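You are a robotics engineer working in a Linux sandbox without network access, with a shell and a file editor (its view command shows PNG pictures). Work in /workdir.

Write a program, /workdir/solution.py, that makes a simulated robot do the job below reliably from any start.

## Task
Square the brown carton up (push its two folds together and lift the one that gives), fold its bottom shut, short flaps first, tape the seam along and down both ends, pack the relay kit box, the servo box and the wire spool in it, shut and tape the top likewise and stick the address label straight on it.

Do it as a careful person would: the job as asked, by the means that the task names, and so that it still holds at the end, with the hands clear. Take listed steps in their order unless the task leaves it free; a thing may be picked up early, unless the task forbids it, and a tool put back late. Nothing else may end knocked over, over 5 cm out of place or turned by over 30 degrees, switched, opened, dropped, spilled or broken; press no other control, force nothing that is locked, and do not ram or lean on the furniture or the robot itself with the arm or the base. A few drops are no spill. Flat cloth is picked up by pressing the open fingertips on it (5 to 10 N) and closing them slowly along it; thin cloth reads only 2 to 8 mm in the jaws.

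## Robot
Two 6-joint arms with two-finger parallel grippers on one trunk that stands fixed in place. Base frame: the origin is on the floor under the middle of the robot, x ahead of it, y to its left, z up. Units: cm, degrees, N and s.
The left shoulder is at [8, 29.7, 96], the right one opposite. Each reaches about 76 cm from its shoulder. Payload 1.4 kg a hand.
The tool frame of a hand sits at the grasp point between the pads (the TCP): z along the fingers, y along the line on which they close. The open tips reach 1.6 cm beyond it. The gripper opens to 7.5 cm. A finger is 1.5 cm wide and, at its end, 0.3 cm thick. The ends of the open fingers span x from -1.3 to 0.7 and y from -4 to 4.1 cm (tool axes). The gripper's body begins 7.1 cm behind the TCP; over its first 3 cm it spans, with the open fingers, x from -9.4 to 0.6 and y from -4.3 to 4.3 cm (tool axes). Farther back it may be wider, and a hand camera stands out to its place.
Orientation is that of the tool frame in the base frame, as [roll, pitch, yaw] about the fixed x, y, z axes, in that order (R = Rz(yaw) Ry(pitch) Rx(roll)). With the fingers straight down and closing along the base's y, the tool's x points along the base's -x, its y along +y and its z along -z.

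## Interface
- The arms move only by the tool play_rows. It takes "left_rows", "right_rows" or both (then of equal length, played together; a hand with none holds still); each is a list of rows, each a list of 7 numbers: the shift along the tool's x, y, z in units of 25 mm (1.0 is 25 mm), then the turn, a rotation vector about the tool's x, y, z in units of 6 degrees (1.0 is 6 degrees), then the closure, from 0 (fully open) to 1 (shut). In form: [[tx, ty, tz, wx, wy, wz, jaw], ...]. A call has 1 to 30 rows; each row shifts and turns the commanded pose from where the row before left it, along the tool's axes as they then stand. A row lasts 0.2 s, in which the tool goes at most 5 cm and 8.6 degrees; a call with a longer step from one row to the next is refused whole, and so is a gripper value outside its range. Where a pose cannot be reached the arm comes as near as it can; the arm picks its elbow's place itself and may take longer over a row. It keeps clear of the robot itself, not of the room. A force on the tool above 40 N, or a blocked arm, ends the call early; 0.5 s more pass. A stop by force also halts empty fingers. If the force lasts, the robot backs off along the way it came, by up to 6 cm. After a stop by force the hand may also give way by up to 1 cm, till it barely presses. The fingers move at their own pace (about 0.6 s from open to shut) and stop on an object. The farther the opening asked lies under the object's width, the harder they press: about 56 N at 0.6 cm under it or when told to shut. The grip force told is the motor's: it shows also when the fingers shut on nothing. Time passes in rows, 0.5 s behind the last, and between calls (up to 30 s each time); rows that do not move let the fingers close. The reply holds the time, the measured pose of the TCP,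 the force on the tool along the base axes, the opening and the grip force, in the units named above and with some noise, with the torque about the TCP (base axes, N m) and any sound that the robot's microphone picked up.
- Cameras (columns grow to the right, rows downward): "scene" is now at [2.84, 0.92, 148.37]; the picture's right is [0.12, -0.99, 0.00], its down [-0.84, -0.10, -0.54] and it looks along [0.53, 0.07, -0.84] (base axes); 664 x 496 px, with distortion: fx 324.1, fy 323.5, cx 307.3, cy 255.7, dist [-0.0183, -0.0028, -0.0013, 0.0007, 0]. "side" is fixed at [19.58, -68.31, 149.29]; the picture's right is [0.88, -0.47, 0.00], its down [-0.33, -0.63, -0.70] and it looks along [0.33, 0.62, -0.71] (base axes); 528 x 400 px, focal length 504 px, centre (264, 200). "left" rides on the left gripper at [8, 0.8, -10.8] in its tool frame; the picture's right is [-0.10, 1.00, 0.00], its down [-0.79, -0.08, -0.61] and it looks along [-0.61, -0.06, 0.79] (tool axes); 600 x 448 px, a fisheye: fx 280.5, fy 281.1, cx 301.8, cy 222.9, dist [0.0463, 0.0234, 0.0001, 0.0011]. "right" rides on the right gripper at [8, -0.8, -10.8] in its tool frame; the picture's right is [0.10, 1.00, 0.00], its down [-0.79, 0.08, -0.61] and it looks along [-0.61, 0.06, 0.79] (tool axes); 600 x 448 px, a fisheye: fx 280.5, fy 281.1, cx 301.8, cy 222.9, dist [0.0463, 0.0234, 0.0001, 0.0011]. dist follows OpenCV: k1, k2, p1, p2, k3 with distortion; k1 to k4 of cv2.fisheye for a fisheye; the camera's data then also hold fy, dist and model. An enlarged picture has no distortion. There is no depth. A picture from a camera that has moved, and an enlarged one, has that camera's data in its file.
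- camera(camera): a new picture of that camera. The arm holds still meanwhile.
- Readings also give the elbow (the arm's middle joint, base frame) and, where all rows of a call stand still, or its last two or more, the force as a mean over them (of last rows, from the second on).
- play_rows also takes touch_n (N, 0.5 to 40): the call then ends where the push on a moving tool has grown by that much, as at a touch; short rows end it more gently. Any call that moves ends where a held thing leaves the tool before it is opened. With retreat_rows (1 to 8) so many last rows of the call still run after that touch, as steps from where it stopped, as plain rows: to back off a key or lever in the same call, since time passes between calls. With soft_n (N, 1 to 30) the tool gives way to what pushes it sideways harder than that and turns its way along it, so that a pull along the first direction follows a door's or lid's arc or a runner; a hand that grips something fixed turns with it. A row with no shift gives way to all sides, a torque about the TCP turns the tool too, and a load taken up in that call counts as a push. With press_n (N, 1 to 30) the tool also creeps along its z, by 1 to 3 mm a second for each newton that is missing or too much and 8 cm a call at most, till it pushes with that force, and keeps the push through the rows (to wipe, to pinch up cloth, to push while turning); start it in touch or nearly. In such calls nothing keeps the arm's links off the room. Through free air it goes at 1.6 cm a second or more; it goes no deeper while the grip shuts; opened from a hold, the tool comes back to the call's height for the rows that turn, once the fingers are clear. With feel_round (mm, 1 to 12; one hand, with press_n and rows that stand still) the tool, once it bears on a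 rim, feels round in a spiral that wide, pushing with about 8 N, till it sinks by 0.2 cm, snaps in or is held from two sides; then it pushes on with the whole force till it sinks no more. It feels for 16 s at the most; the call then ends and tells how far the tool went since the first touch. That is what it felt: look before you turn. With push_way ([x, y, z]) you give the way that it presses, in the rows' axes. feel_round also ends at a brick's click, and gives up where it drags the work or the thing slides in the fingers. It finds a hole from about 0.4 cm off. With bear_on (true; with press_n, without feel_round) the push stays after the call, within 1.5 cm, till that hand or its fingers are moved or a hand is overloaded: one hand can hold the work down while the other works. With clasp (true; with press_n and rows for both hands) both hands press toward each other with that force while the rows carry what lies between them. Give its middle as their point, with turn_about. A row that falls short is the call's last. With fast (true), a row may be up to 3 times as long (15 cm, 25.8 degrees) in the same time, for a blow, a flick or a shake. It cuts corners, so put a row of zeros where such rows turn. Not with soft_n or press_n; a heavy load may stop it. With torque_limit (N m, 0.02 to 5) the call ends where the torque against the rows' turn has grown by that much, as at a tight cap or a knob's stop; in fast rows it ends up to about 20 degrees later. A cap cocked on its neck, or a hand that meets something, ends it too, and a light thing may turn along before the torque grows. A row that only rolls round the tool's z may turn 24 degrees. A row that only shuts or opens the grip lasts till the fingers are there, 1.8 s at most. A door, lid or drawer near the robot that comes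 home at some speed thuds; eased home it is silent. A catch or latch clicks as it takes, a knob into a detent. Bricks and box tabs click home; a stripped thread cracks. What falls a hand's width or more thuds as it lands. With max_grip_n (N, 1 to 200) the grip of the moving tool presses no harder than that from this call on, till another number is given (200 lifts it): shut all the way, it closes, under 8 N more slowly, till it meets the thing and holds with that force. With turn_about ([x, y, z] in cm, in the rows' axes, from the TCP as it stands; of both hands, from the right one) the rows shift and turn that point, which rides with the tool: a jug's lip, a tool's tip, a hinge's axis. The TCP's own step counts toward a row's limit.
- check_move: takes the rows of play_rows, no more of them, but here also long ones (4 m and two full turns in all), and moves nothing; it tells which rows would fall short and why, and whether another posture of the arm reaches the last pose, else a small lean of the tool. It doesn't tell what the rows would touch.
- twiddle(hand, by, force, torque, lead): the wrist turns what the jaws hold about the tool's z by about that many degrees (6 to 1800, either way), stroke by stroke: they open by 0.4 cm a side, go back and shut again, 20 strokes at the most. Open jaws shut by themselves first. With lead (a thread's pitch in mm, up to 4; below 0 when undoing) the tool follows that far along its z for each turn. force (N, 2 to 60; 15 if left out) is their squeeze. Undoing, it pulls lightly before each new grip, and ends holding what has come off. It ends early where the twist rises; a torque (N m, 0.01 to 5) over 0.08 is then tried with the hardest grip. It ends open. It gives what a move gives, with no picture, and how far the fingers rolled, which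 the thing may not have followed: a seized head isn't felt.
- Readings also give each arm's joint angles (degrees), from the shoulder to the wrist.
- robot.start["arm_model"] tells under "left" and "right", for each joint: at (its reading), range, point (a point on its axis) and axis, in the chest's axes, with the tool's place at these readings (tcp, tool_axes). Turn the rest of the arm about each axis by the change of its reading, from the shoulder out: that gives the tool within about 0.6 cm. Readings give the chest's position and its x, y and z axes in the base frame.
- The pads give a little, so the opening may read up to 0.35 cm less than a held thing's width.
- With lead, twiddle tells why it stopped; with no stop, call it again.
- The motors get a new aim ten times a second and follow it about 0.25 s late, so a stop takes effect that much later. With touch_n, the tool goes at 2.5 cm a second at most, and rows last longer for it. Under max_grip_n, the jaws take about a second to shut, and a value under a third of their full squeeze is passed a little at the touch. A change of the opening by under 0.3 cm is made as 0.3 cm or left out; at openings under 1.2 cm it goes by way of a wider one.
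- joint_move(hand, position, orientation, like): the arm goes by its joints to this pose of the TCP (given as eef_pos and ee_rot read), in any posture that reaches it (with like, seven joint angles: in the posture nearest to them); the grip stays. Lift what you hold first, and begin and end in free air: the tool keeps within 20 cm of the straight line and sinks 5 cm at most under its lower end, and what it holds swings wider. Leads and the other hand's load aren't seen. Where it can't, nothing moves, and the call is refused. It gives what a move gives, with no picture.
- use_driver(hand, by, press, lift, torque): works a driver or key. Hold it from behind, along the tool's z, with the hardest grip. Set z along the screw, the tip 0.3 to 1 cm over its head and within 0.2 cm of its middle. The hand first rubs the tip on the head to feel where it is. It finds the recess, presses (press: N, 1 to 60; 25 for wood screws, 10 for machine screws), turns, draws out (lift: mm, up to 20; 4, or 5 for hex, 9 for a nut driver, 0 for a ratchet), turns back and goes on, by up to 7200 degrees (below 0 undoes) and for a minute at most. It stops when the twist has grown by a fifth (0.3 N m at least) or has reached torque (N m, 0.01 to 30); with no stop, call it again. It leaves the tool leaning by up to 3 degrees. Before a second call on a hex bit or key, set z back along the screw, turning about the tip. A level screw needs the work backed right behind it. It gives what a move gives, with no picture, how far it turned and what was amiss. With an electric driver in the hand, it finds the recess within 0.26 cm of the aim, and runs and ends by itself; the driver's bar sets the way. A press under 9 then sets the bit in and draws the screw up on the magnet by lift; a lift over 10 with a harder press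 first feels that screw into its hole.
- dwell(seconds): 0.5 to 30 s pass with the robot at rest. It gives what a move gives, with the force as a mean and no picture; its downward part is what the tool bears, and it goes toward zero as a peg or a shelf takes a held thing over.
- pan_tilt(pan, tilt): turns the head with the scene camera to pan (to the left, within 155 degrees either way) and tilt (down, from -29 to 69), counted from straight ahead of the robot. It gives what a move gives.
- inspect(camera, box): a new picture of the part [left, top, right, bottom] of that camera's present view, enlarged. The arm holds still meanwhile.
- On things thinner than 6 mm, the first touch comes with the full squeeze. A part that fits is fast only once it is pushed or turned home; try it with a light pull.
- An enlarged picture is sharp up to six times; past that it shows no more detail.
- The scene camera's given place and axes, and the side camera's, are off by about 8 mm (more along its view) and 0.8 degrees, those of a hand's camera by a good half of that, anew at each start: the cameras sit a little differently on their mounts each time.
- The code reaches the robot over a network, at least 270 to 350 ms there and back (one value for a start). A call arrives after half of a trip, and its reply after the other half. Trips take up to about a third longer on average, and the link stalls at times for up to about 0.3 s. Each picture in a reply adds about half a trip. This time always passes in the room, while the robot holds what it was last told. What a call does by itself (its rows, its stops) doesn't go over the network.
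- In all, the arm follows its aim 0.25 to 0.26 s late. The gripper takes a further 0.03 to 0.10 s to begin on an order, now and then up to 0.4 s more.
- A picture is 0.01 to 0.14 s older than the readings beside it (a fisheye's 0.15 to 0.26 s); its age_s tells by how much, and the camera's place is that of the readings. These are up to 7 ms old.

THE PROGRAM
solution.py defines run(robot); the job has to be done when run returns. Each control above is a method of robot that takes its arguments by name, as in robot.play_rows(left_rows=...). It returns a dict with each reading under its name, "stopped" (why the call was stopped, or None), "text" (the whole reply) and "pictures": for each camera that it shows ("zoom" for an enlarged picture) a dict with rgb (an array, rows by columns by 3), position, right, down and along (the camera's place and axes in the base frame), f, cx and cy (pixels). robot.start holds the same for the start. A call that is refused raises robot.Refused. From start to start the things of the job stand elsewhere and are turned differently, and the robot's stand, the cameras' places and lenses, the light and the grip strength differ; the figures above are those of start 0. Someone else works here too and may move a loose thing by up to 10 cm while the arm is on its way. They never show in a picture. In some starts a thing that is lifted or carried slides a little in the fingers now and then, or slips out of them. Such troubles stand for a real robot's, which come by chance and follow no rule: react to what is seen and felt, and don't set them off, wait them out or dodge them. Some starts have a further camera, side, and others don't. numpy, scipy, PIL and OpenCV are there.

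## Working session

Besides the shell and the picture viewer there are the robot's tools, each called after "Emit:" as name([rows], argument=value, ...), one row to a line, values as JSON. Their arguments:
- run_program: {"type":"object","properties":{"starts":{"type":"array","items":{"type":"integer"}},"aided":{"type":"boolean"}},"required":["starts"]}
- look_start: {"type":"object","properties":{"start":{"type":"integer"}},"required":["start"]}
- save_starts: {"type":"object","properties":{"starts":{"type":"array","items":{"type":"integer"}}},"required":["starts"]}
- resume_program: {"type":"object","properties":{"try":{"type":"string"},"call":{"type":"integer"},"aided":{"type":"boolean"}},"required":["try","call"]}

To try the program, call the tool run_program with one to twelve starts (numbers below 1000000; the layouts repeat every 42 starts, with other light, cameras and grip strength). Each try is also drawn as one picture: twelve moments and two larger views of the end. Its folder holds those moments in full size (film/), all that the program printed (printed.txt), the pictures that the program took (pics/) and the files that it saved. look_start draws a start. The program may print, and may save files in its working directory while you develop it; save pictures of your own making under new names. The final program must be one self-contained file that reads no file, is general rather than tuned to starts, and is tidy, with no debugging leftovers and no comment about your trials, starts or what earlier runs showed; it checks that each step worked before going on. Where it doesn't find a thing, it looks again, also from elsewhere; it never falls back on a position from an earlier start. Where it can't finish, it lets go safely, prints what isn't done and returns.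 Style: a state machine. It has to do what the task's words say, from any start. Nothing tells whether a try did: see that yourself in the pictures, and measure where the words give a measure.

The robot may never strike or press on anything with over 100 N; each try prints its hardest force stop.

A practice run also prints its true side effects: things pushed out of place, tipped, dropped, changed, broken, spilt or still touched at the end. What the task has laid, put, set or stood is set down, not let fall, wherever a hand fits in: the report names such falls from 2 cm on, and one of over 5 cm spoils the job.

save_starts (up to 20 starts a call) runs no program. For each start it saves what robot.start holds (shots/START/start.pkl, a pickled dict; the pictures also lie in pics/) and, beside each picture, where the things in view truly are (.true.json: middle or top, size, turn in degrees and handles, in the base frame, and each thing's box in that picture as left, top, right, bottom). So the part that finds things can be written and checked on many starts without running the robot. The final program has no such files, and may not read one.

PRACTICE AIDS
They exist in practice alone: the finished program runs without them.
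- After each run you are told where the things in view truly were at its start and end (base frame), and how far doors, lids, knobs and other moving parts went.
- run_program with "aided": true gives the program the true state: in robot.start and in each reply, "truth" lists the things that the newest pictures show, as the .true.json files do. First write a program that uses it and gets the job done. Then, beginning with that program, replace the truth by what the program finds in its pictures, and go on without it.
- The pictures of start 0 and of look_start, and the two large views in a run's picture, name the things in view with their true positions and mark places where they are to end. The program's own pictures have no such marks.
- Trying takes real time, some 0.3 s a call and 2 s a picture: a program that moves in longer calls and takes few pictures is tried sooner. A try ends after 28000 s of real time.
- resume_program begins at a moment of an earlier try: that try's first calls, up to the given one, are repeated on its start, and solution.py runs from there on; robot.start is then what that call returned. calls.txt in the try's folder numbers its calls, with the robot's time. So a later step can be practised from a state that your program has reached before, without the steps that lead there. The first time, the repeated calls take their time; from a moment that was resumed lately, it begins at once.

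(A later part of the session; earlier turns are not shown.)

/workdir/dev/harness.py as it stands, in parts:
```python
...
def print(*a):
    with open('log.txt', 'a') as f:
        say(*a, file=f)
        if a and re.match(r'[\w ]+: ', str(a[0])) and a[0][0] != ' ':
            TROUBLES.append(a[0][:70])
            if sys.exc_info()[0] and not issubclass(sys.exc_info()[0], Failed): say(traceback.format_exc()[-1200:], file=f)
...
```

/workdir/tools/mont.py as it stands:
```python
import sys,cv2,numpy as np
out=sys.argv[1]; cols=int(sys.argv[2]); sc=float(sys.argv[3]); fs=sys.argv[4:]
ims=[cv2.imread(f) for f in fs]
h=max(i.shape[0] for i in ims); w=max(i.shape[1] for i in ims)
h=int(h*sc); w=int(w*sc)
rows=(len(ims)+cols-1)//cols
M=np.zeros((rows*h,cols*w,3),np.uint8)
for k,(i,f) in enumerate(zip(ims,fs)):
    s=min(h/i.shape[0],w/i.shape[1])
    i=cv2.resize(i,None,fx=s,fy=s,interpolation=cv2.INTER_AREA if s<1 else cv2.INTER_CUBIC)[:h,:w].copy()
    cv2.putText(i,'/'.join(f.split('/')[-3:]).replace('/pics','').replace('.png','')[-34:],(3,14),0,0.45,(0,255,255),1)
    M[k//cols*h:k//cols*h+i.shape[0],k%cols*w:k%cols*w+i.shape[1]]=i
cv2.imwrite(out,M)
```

View /workdir/view/m.png

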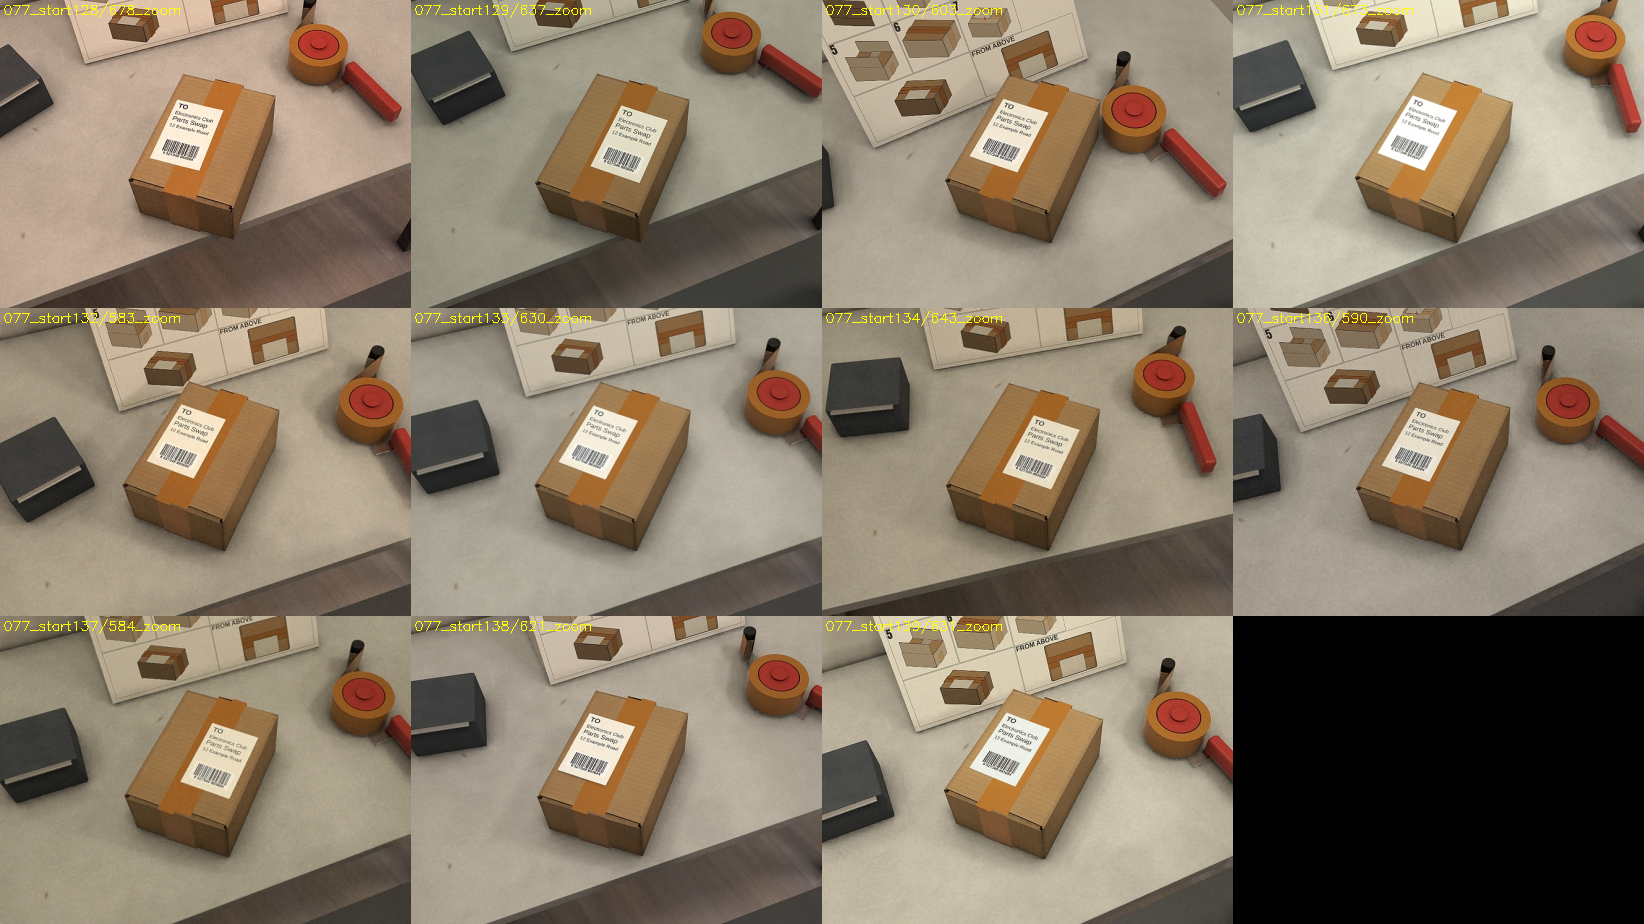

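```bash
cd /workdir; ls runs/077_start135/pics | head -40 | grep png | tr '\n' ' '; echo; ls runs/077_start139/film; python3 tools/mont.py view/m.png 4 0.62 $(ls runs/077_start135/pics/*png | grep -E 'scene|zoom' | head -20 | sed -n '1,3p;6,7p;13,19p')
```

```text
000_left.png 000_right.png 000_scene.png 000_side.png 004_scene.png 006_scene.png 008_scene.png 010_scene.png 012_scene.png 014_scene.png 016_scene.png 018_scene.png 019_zoom.png 021_scene.png 022_zoom.png 024_scene.png 025_zoom.png 027_scene.png 028_zoom.png 030_scene.png 
00_0s.png
01_40s.png
02_132s.png
03_221s.png
04_364s.png
05_717s.png
06_857s.png
07_996s.png
08_1102s.png
09_1256s.png
10_1582s.png
11_1646s.png
```

View /workdir/view/m.png

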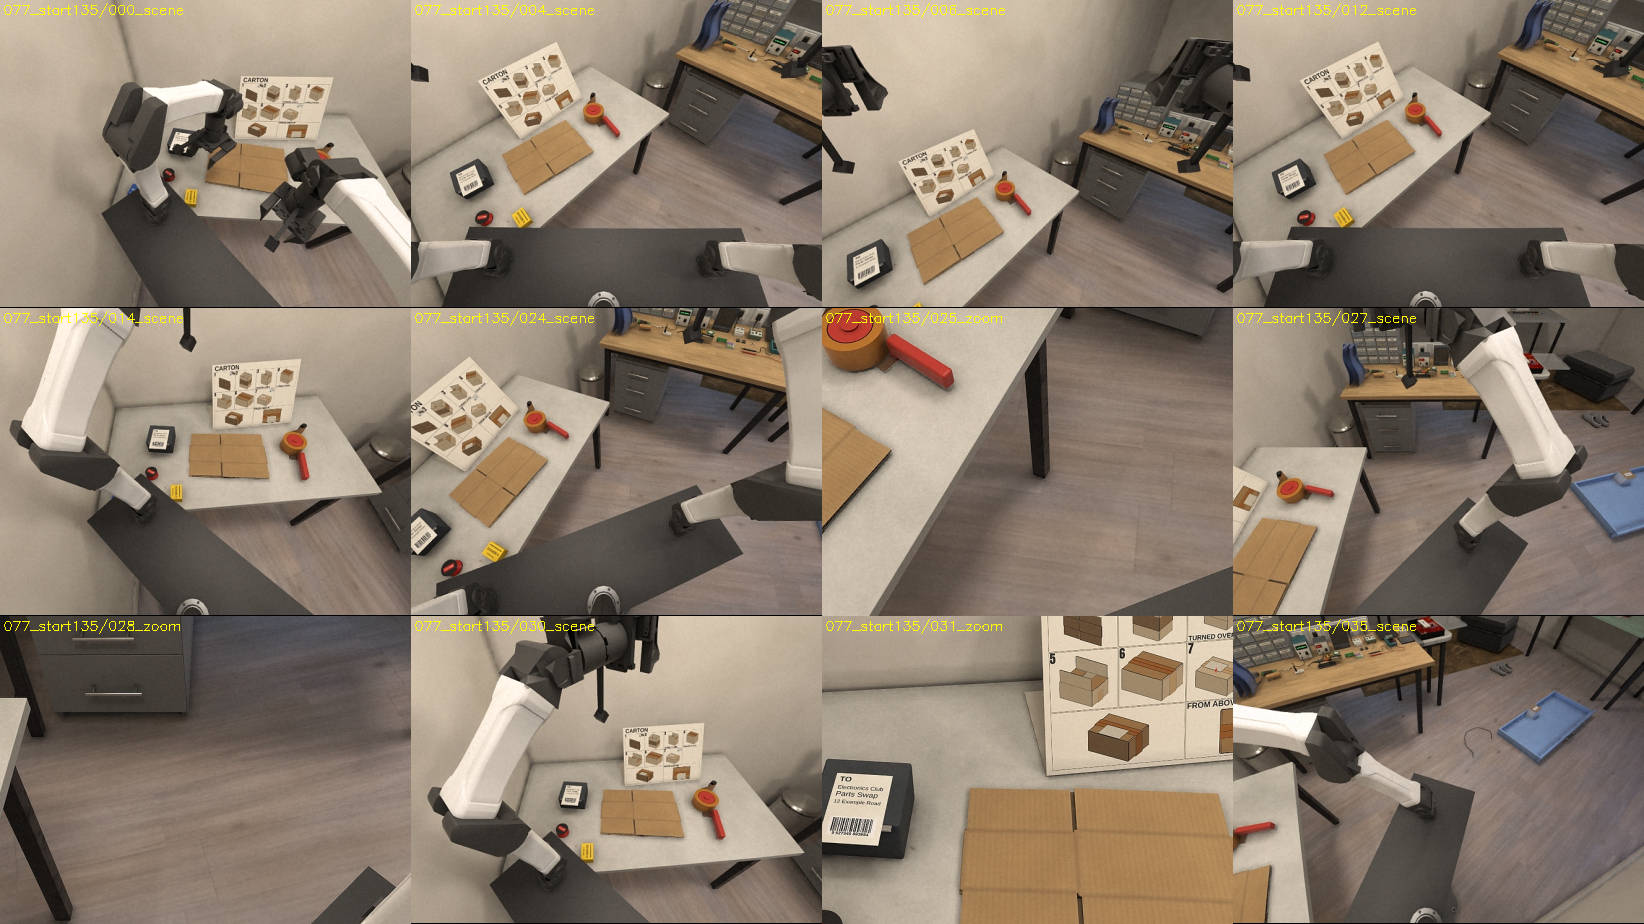

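View /workdir/runs/077_start139/film.png

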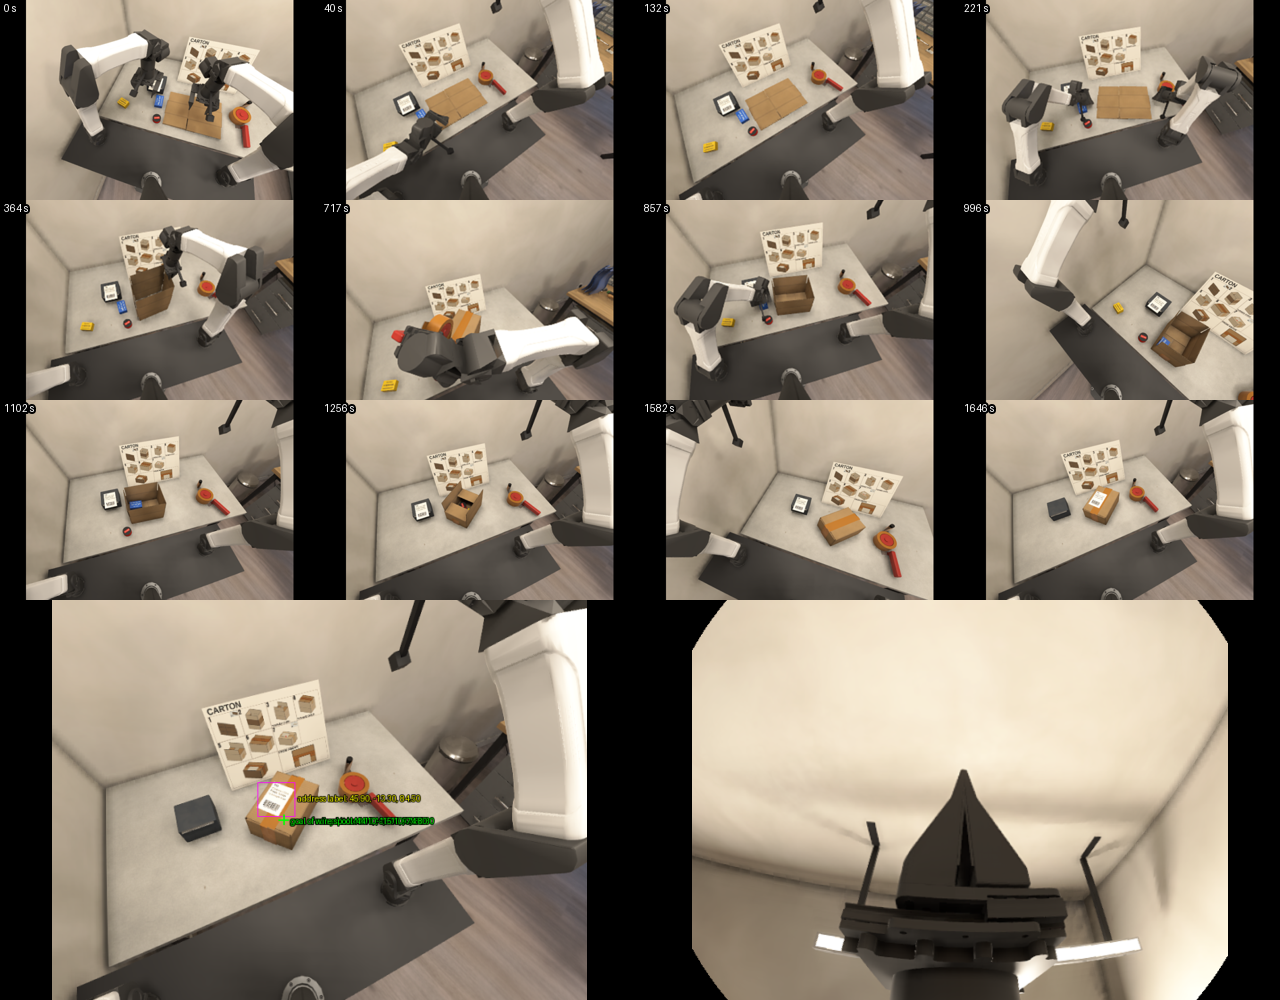

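```bash
cd /workdir; for s in 128 129 130 131 132 133 134 136 137 138 139; do echo -n "$s: "; grep joint_move runs/077_start$s/calls.txt | awk '{printf "%s(%s) ",$1,$2}'; echo; done
cat > dev/t_bottom.py <<'E'
import glob, json, sys, cv2, numpy as np
out=[]
for s in sys.argv[1:]:
    best=None
    for f in sorted(glob.glob('runs/077_start%s/pics/*_zoom.png'%s)):
        n=int(f.split('/')[-1][:3])
        if n<180: continue
        im=cv2.imread(f); h,w=im.shape[:2]
        p=im[h//2-70:h//2-20,w//2-10:w//2+40].reshape(-1,3).astype(float)+1
        share=np.mean((p[:,0]/p[:,2]<0.42)&(p[:,1]/p[:,2]>0.5))
        hsv=cv2.cvtColor(im,cv2.COLOR_BGR2HSV)
        dark=np.mean(hsv[h//4:3*h//4,w//4:3*w//4,2]<75)
        red=np.mean((im[h//4:3*h//4,w//4:3*w//4,2].astype(float)>2.5*im[h//4:3*h//4,w//4:3*w//4,1]))
        if share>0.4 and dark<0.1 and red<0.01:
            best=f; break
    if best: out.append(best)
print(' '.join(out))
E
f=$(python3 dev/t_bottom.py 128 129 130 131 132 133 134 136 137 138 139); echo $f; python3 tools/mont.py view/m.png 4 0.62 $f
```

```text
128: 475(1430.6) 476(1431.6) 
129: 283(809.5) 285(813.2) 
130: 112(312.4) 124(344.8) 400(1202.4) 401(1203.5) 
131: 283(815.4) 287(821.4) 325(917.8) 326(919.0) 389(1081.1) 390(1082.1) 
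132: 
133: 295(856.4) 297(860.1) 427(1228.7) 428(1229.8) 
134: 131(361.5) 132(362.6) 310(919.6) 312(924.0) 
136: 88(224.5) 89(225.7) 387(1131.7) 388(1132.7) 
137: 102(253.9) 114(285.2) 265(743.9) 269(750.1) 385(1070.6) 386(1071.6) 
138: 294(857.0) 296(861.3) 414(1203.2) 415(1204.2) 
139: 103(278.4) 104(279.4) 291(843.5) 293(847.6) 402(1131.9) 
runs/077_start128/pics/292_zoom.png runs/077_start129/pics/296_zoom.png runs/077_start130/pics/232_zoom.png runs/077_start131/pics/240_zoom.png runs/077_start132/pics/221_zoom.png runs/077_start133/pics/196_zoom.png runs/077_start134/pics/261_zoom.png runs/077_start136/pics/223_zoom.png runs/077_start137/pics/220_zoom.png runs/077_start138/pics/241_zoom.png runs/077_start139/pics/187_zoom.png
```

View /workdir/view/m.png

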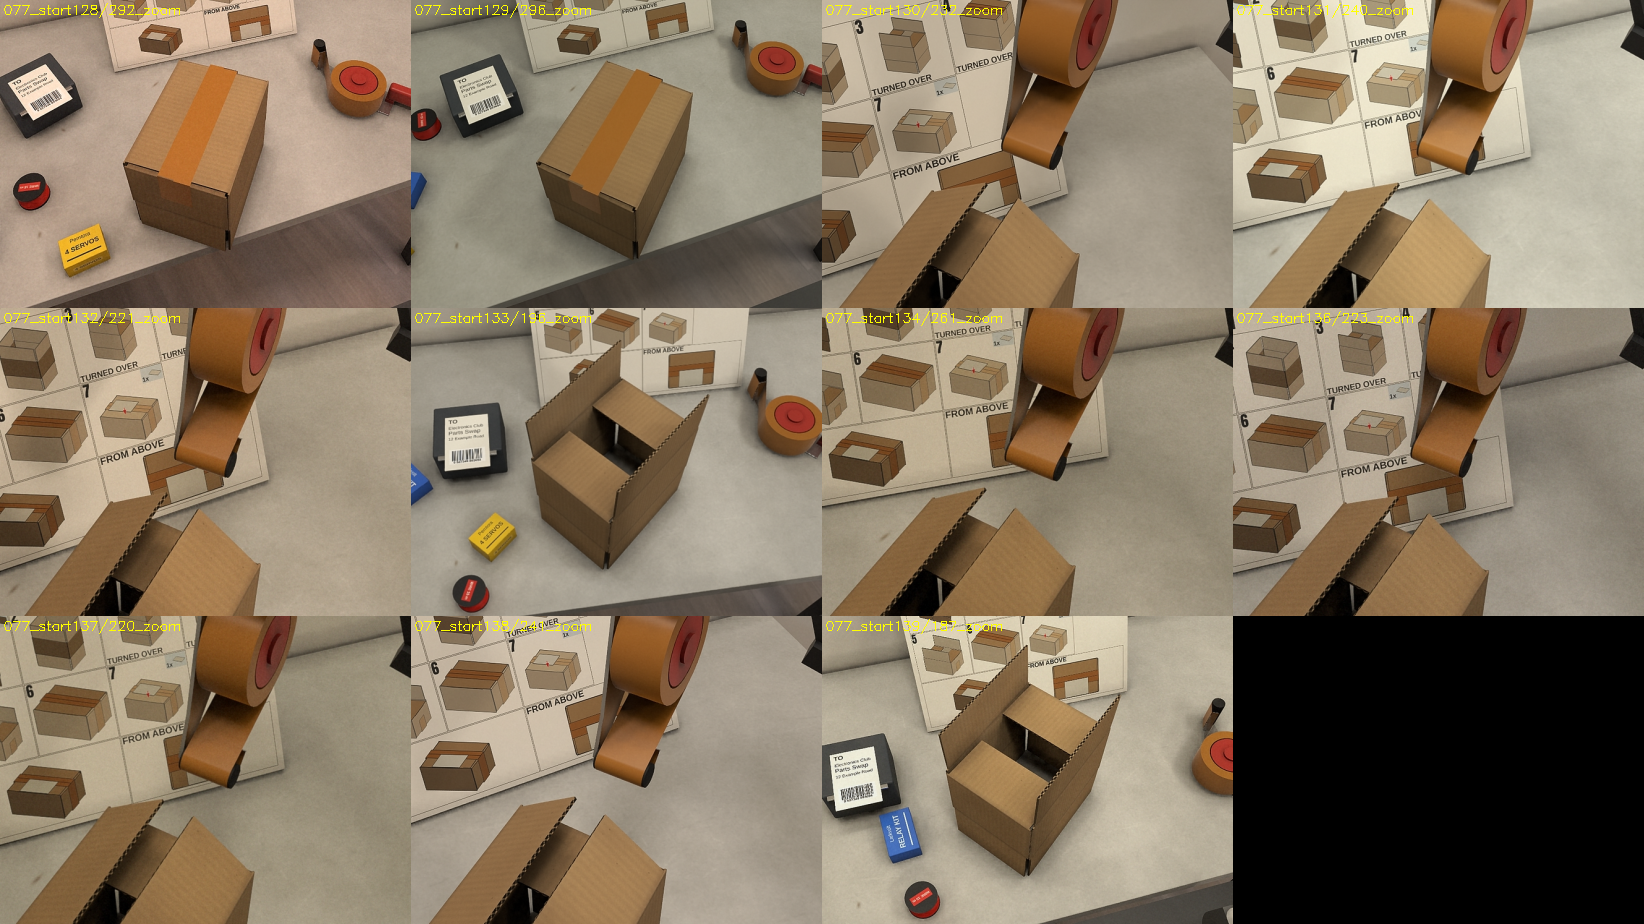

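```bash
cd /workdir; f=""; for p in 130:232 131:240 132:221 134:261 136:223 137:220 138:241; do s=${p%:*}; n=${p#*:}; f="$f $(ls runs/077_start$s/pics/*_zoom.png | grep -A3 "/${n}_zoom" | tail -1)"; done
for s in 133 139; do python3 - $s <<'E'
import glob,sys
fs=sorted(glob.glob('runs/077_start%s/pics/*_zoom.png'%sys.argv[1]))
ns=[int(f.split('/')[-1][:3]) for f in fs]
print(sys.argv[1],[n for n in ns if 190<n<330])
E
done; echo $f > /tmp/f; for s in 136 139; do echo $s; done; sed -n 58,92p runs/077_start136/calls.txt | tr '\n' ';'; echo; sed -n 72,106p runs/077_start139/calls.txt | tr '\n' ';'
```

```text
133 [196, 198, 217, 219, 238, 241, 253, 255, 271, 307, 308, 311, 318, 320, 326, 328]
139 [208, 210, 229, 232, 245, 247, 263, 301, 302, 305, 310, 312, 319, 322, 324]
136
139
58 150.9 s play_rows;59 151.3 s inspect;60 154.3 s play_rows;61 159.8 s play_rows;62 161.4 s play_rows;63 163.2 s play_rows;64 165.0 s play_rows;65 166.9 s play_rows;66 169.7 s play_rows;67 171.4 s play_rows;68 173.5 s play_rows;69 175.1 s play_rows;70 177.0 s play_rows;71 178.6 s play_rows;72 180.3 s play_rows;73 182.0 s play_rows;74 183.7 s play_rows;75 185.3 s play_rows;76 187.0 s play_rows;77 188.7 s play_rows;78 190.4 s play_rows;79 192.0 s play_rows;80 193.7 s play_rows;81 195.4 s play_rows;82 197.1 s play_rows;83 198.8 s play_rows;84 211.6 s dwell;85 216.1 s play_rows;86 217.8 s play_rows;87 223.4 s play_rows;88 224.5 s joint_move;89 225.7 s joint_move;90 226.1 s inspect;91 236.5 s play_rows;92 236.8 s inspect;
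72 197.4 s inspect;73 206.0 s play_rows;74 206.4 s inspect;75 209.0 s play_rows;76 214.5 s play_rows;77 216.1 s play_rows;78 217.8 s play_rows;79 219.7 s play_rows;80 221.3 s play_rows;81 224.2 s play_rows;82 225.9 s play_rows;83 228.1 s play_rows;84 229.8 s play_rows;85 231.4 s play_rows;86 233.1 s play_rows;87 234.8 s play_rows;88 236.5 s play_rows;89 238.2 s play_rows;90 239.8 s play_rows;91 241.5 s play_rows;92 243.3 s play_rows;93 245.0 s play_rows;94 246.7 s play_rows;95 248.6 s play_rows;96 250.3 s play_rows;97 251.9 s play_rows;98 253.5 s play_rows;99 266.4 s dwell;100 270.8 s play_rows;101 272.4 s play_rows;102 277.3 s play_rows;103 278.4 s joint_move;104 279.4 s joint_move;105 279.8 s inspect;106 289.9 s play_rows;
```

```bash
cd /workdir; python3 tools/mont.py view/m.png 3 0.62 $(cat /tmp/f) runs/077_start133/pics/307_zoom.png runs/077_start139/pics/301_zoom.png
```

```text
(no output)
```

View /workdir/view/m.png

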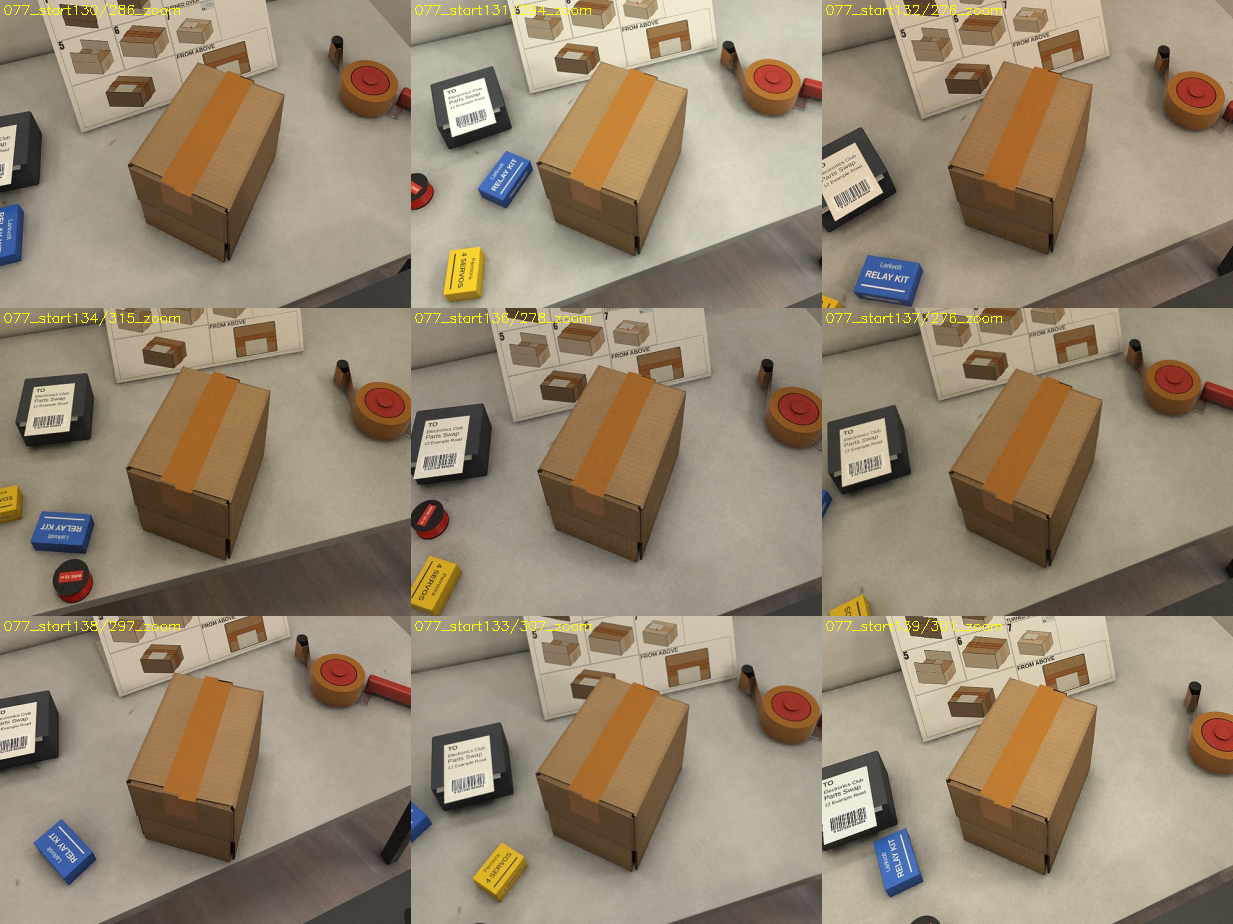

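```bash
cd /workdir; cmp solution.py dev/solution_077.py && echo "same as tried"; sed -n 1,30p solution.py; grep -n -i -E "truth|pickle|open\(|imwrite|imread|layout|trial|debug|TODO|start [0-9]|run [0-9]" solution.py | head; grep -n "print(" solution.py
```

```text
same as tried
"""Squares up, tapes, packs, shuts and labels a carton with two arms. Job holds the states, Machine runs them."""
import re
from collections import Counter, namedtuple
from functools import partial
from itertools import chain, islice

import cv2
import numpy as np
from scipy import ndimage, optimize
from scipy.spatial.transform import Rotation

X, Y, Z = np.eye(3)
LEFT, RIGHT = 'left', 'right'
HANDS = (LEFT, RIGHT)
SIGN = {LEFT: 1, RIGHT: -1}
OTHER = {LEFT: RIGHT, RIGHT: LEFT}


class Failed(Exception):
    """A step did not work."""


class Moved(Failed):
    """A thing is no longer where it was seen."""


# ---------------------------------------------------------------- geometry (cm, degrees)

def vec(*values):
    return np.array(values, float)
2592:        print('%s: the label is %.0f degrees off the seam.' % ('Done' if abs(label[2]) < 10 else 'Not done', abs(label[2])))
2618:            print('%s: %s' % (self.state, change))
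2620:            print('%s: %s' % (self.state, trouble))
2625:        print('Not done: the step "%s" and those after it.' % self.state)
2631:                print('While letting go: %s' % trouble)
```

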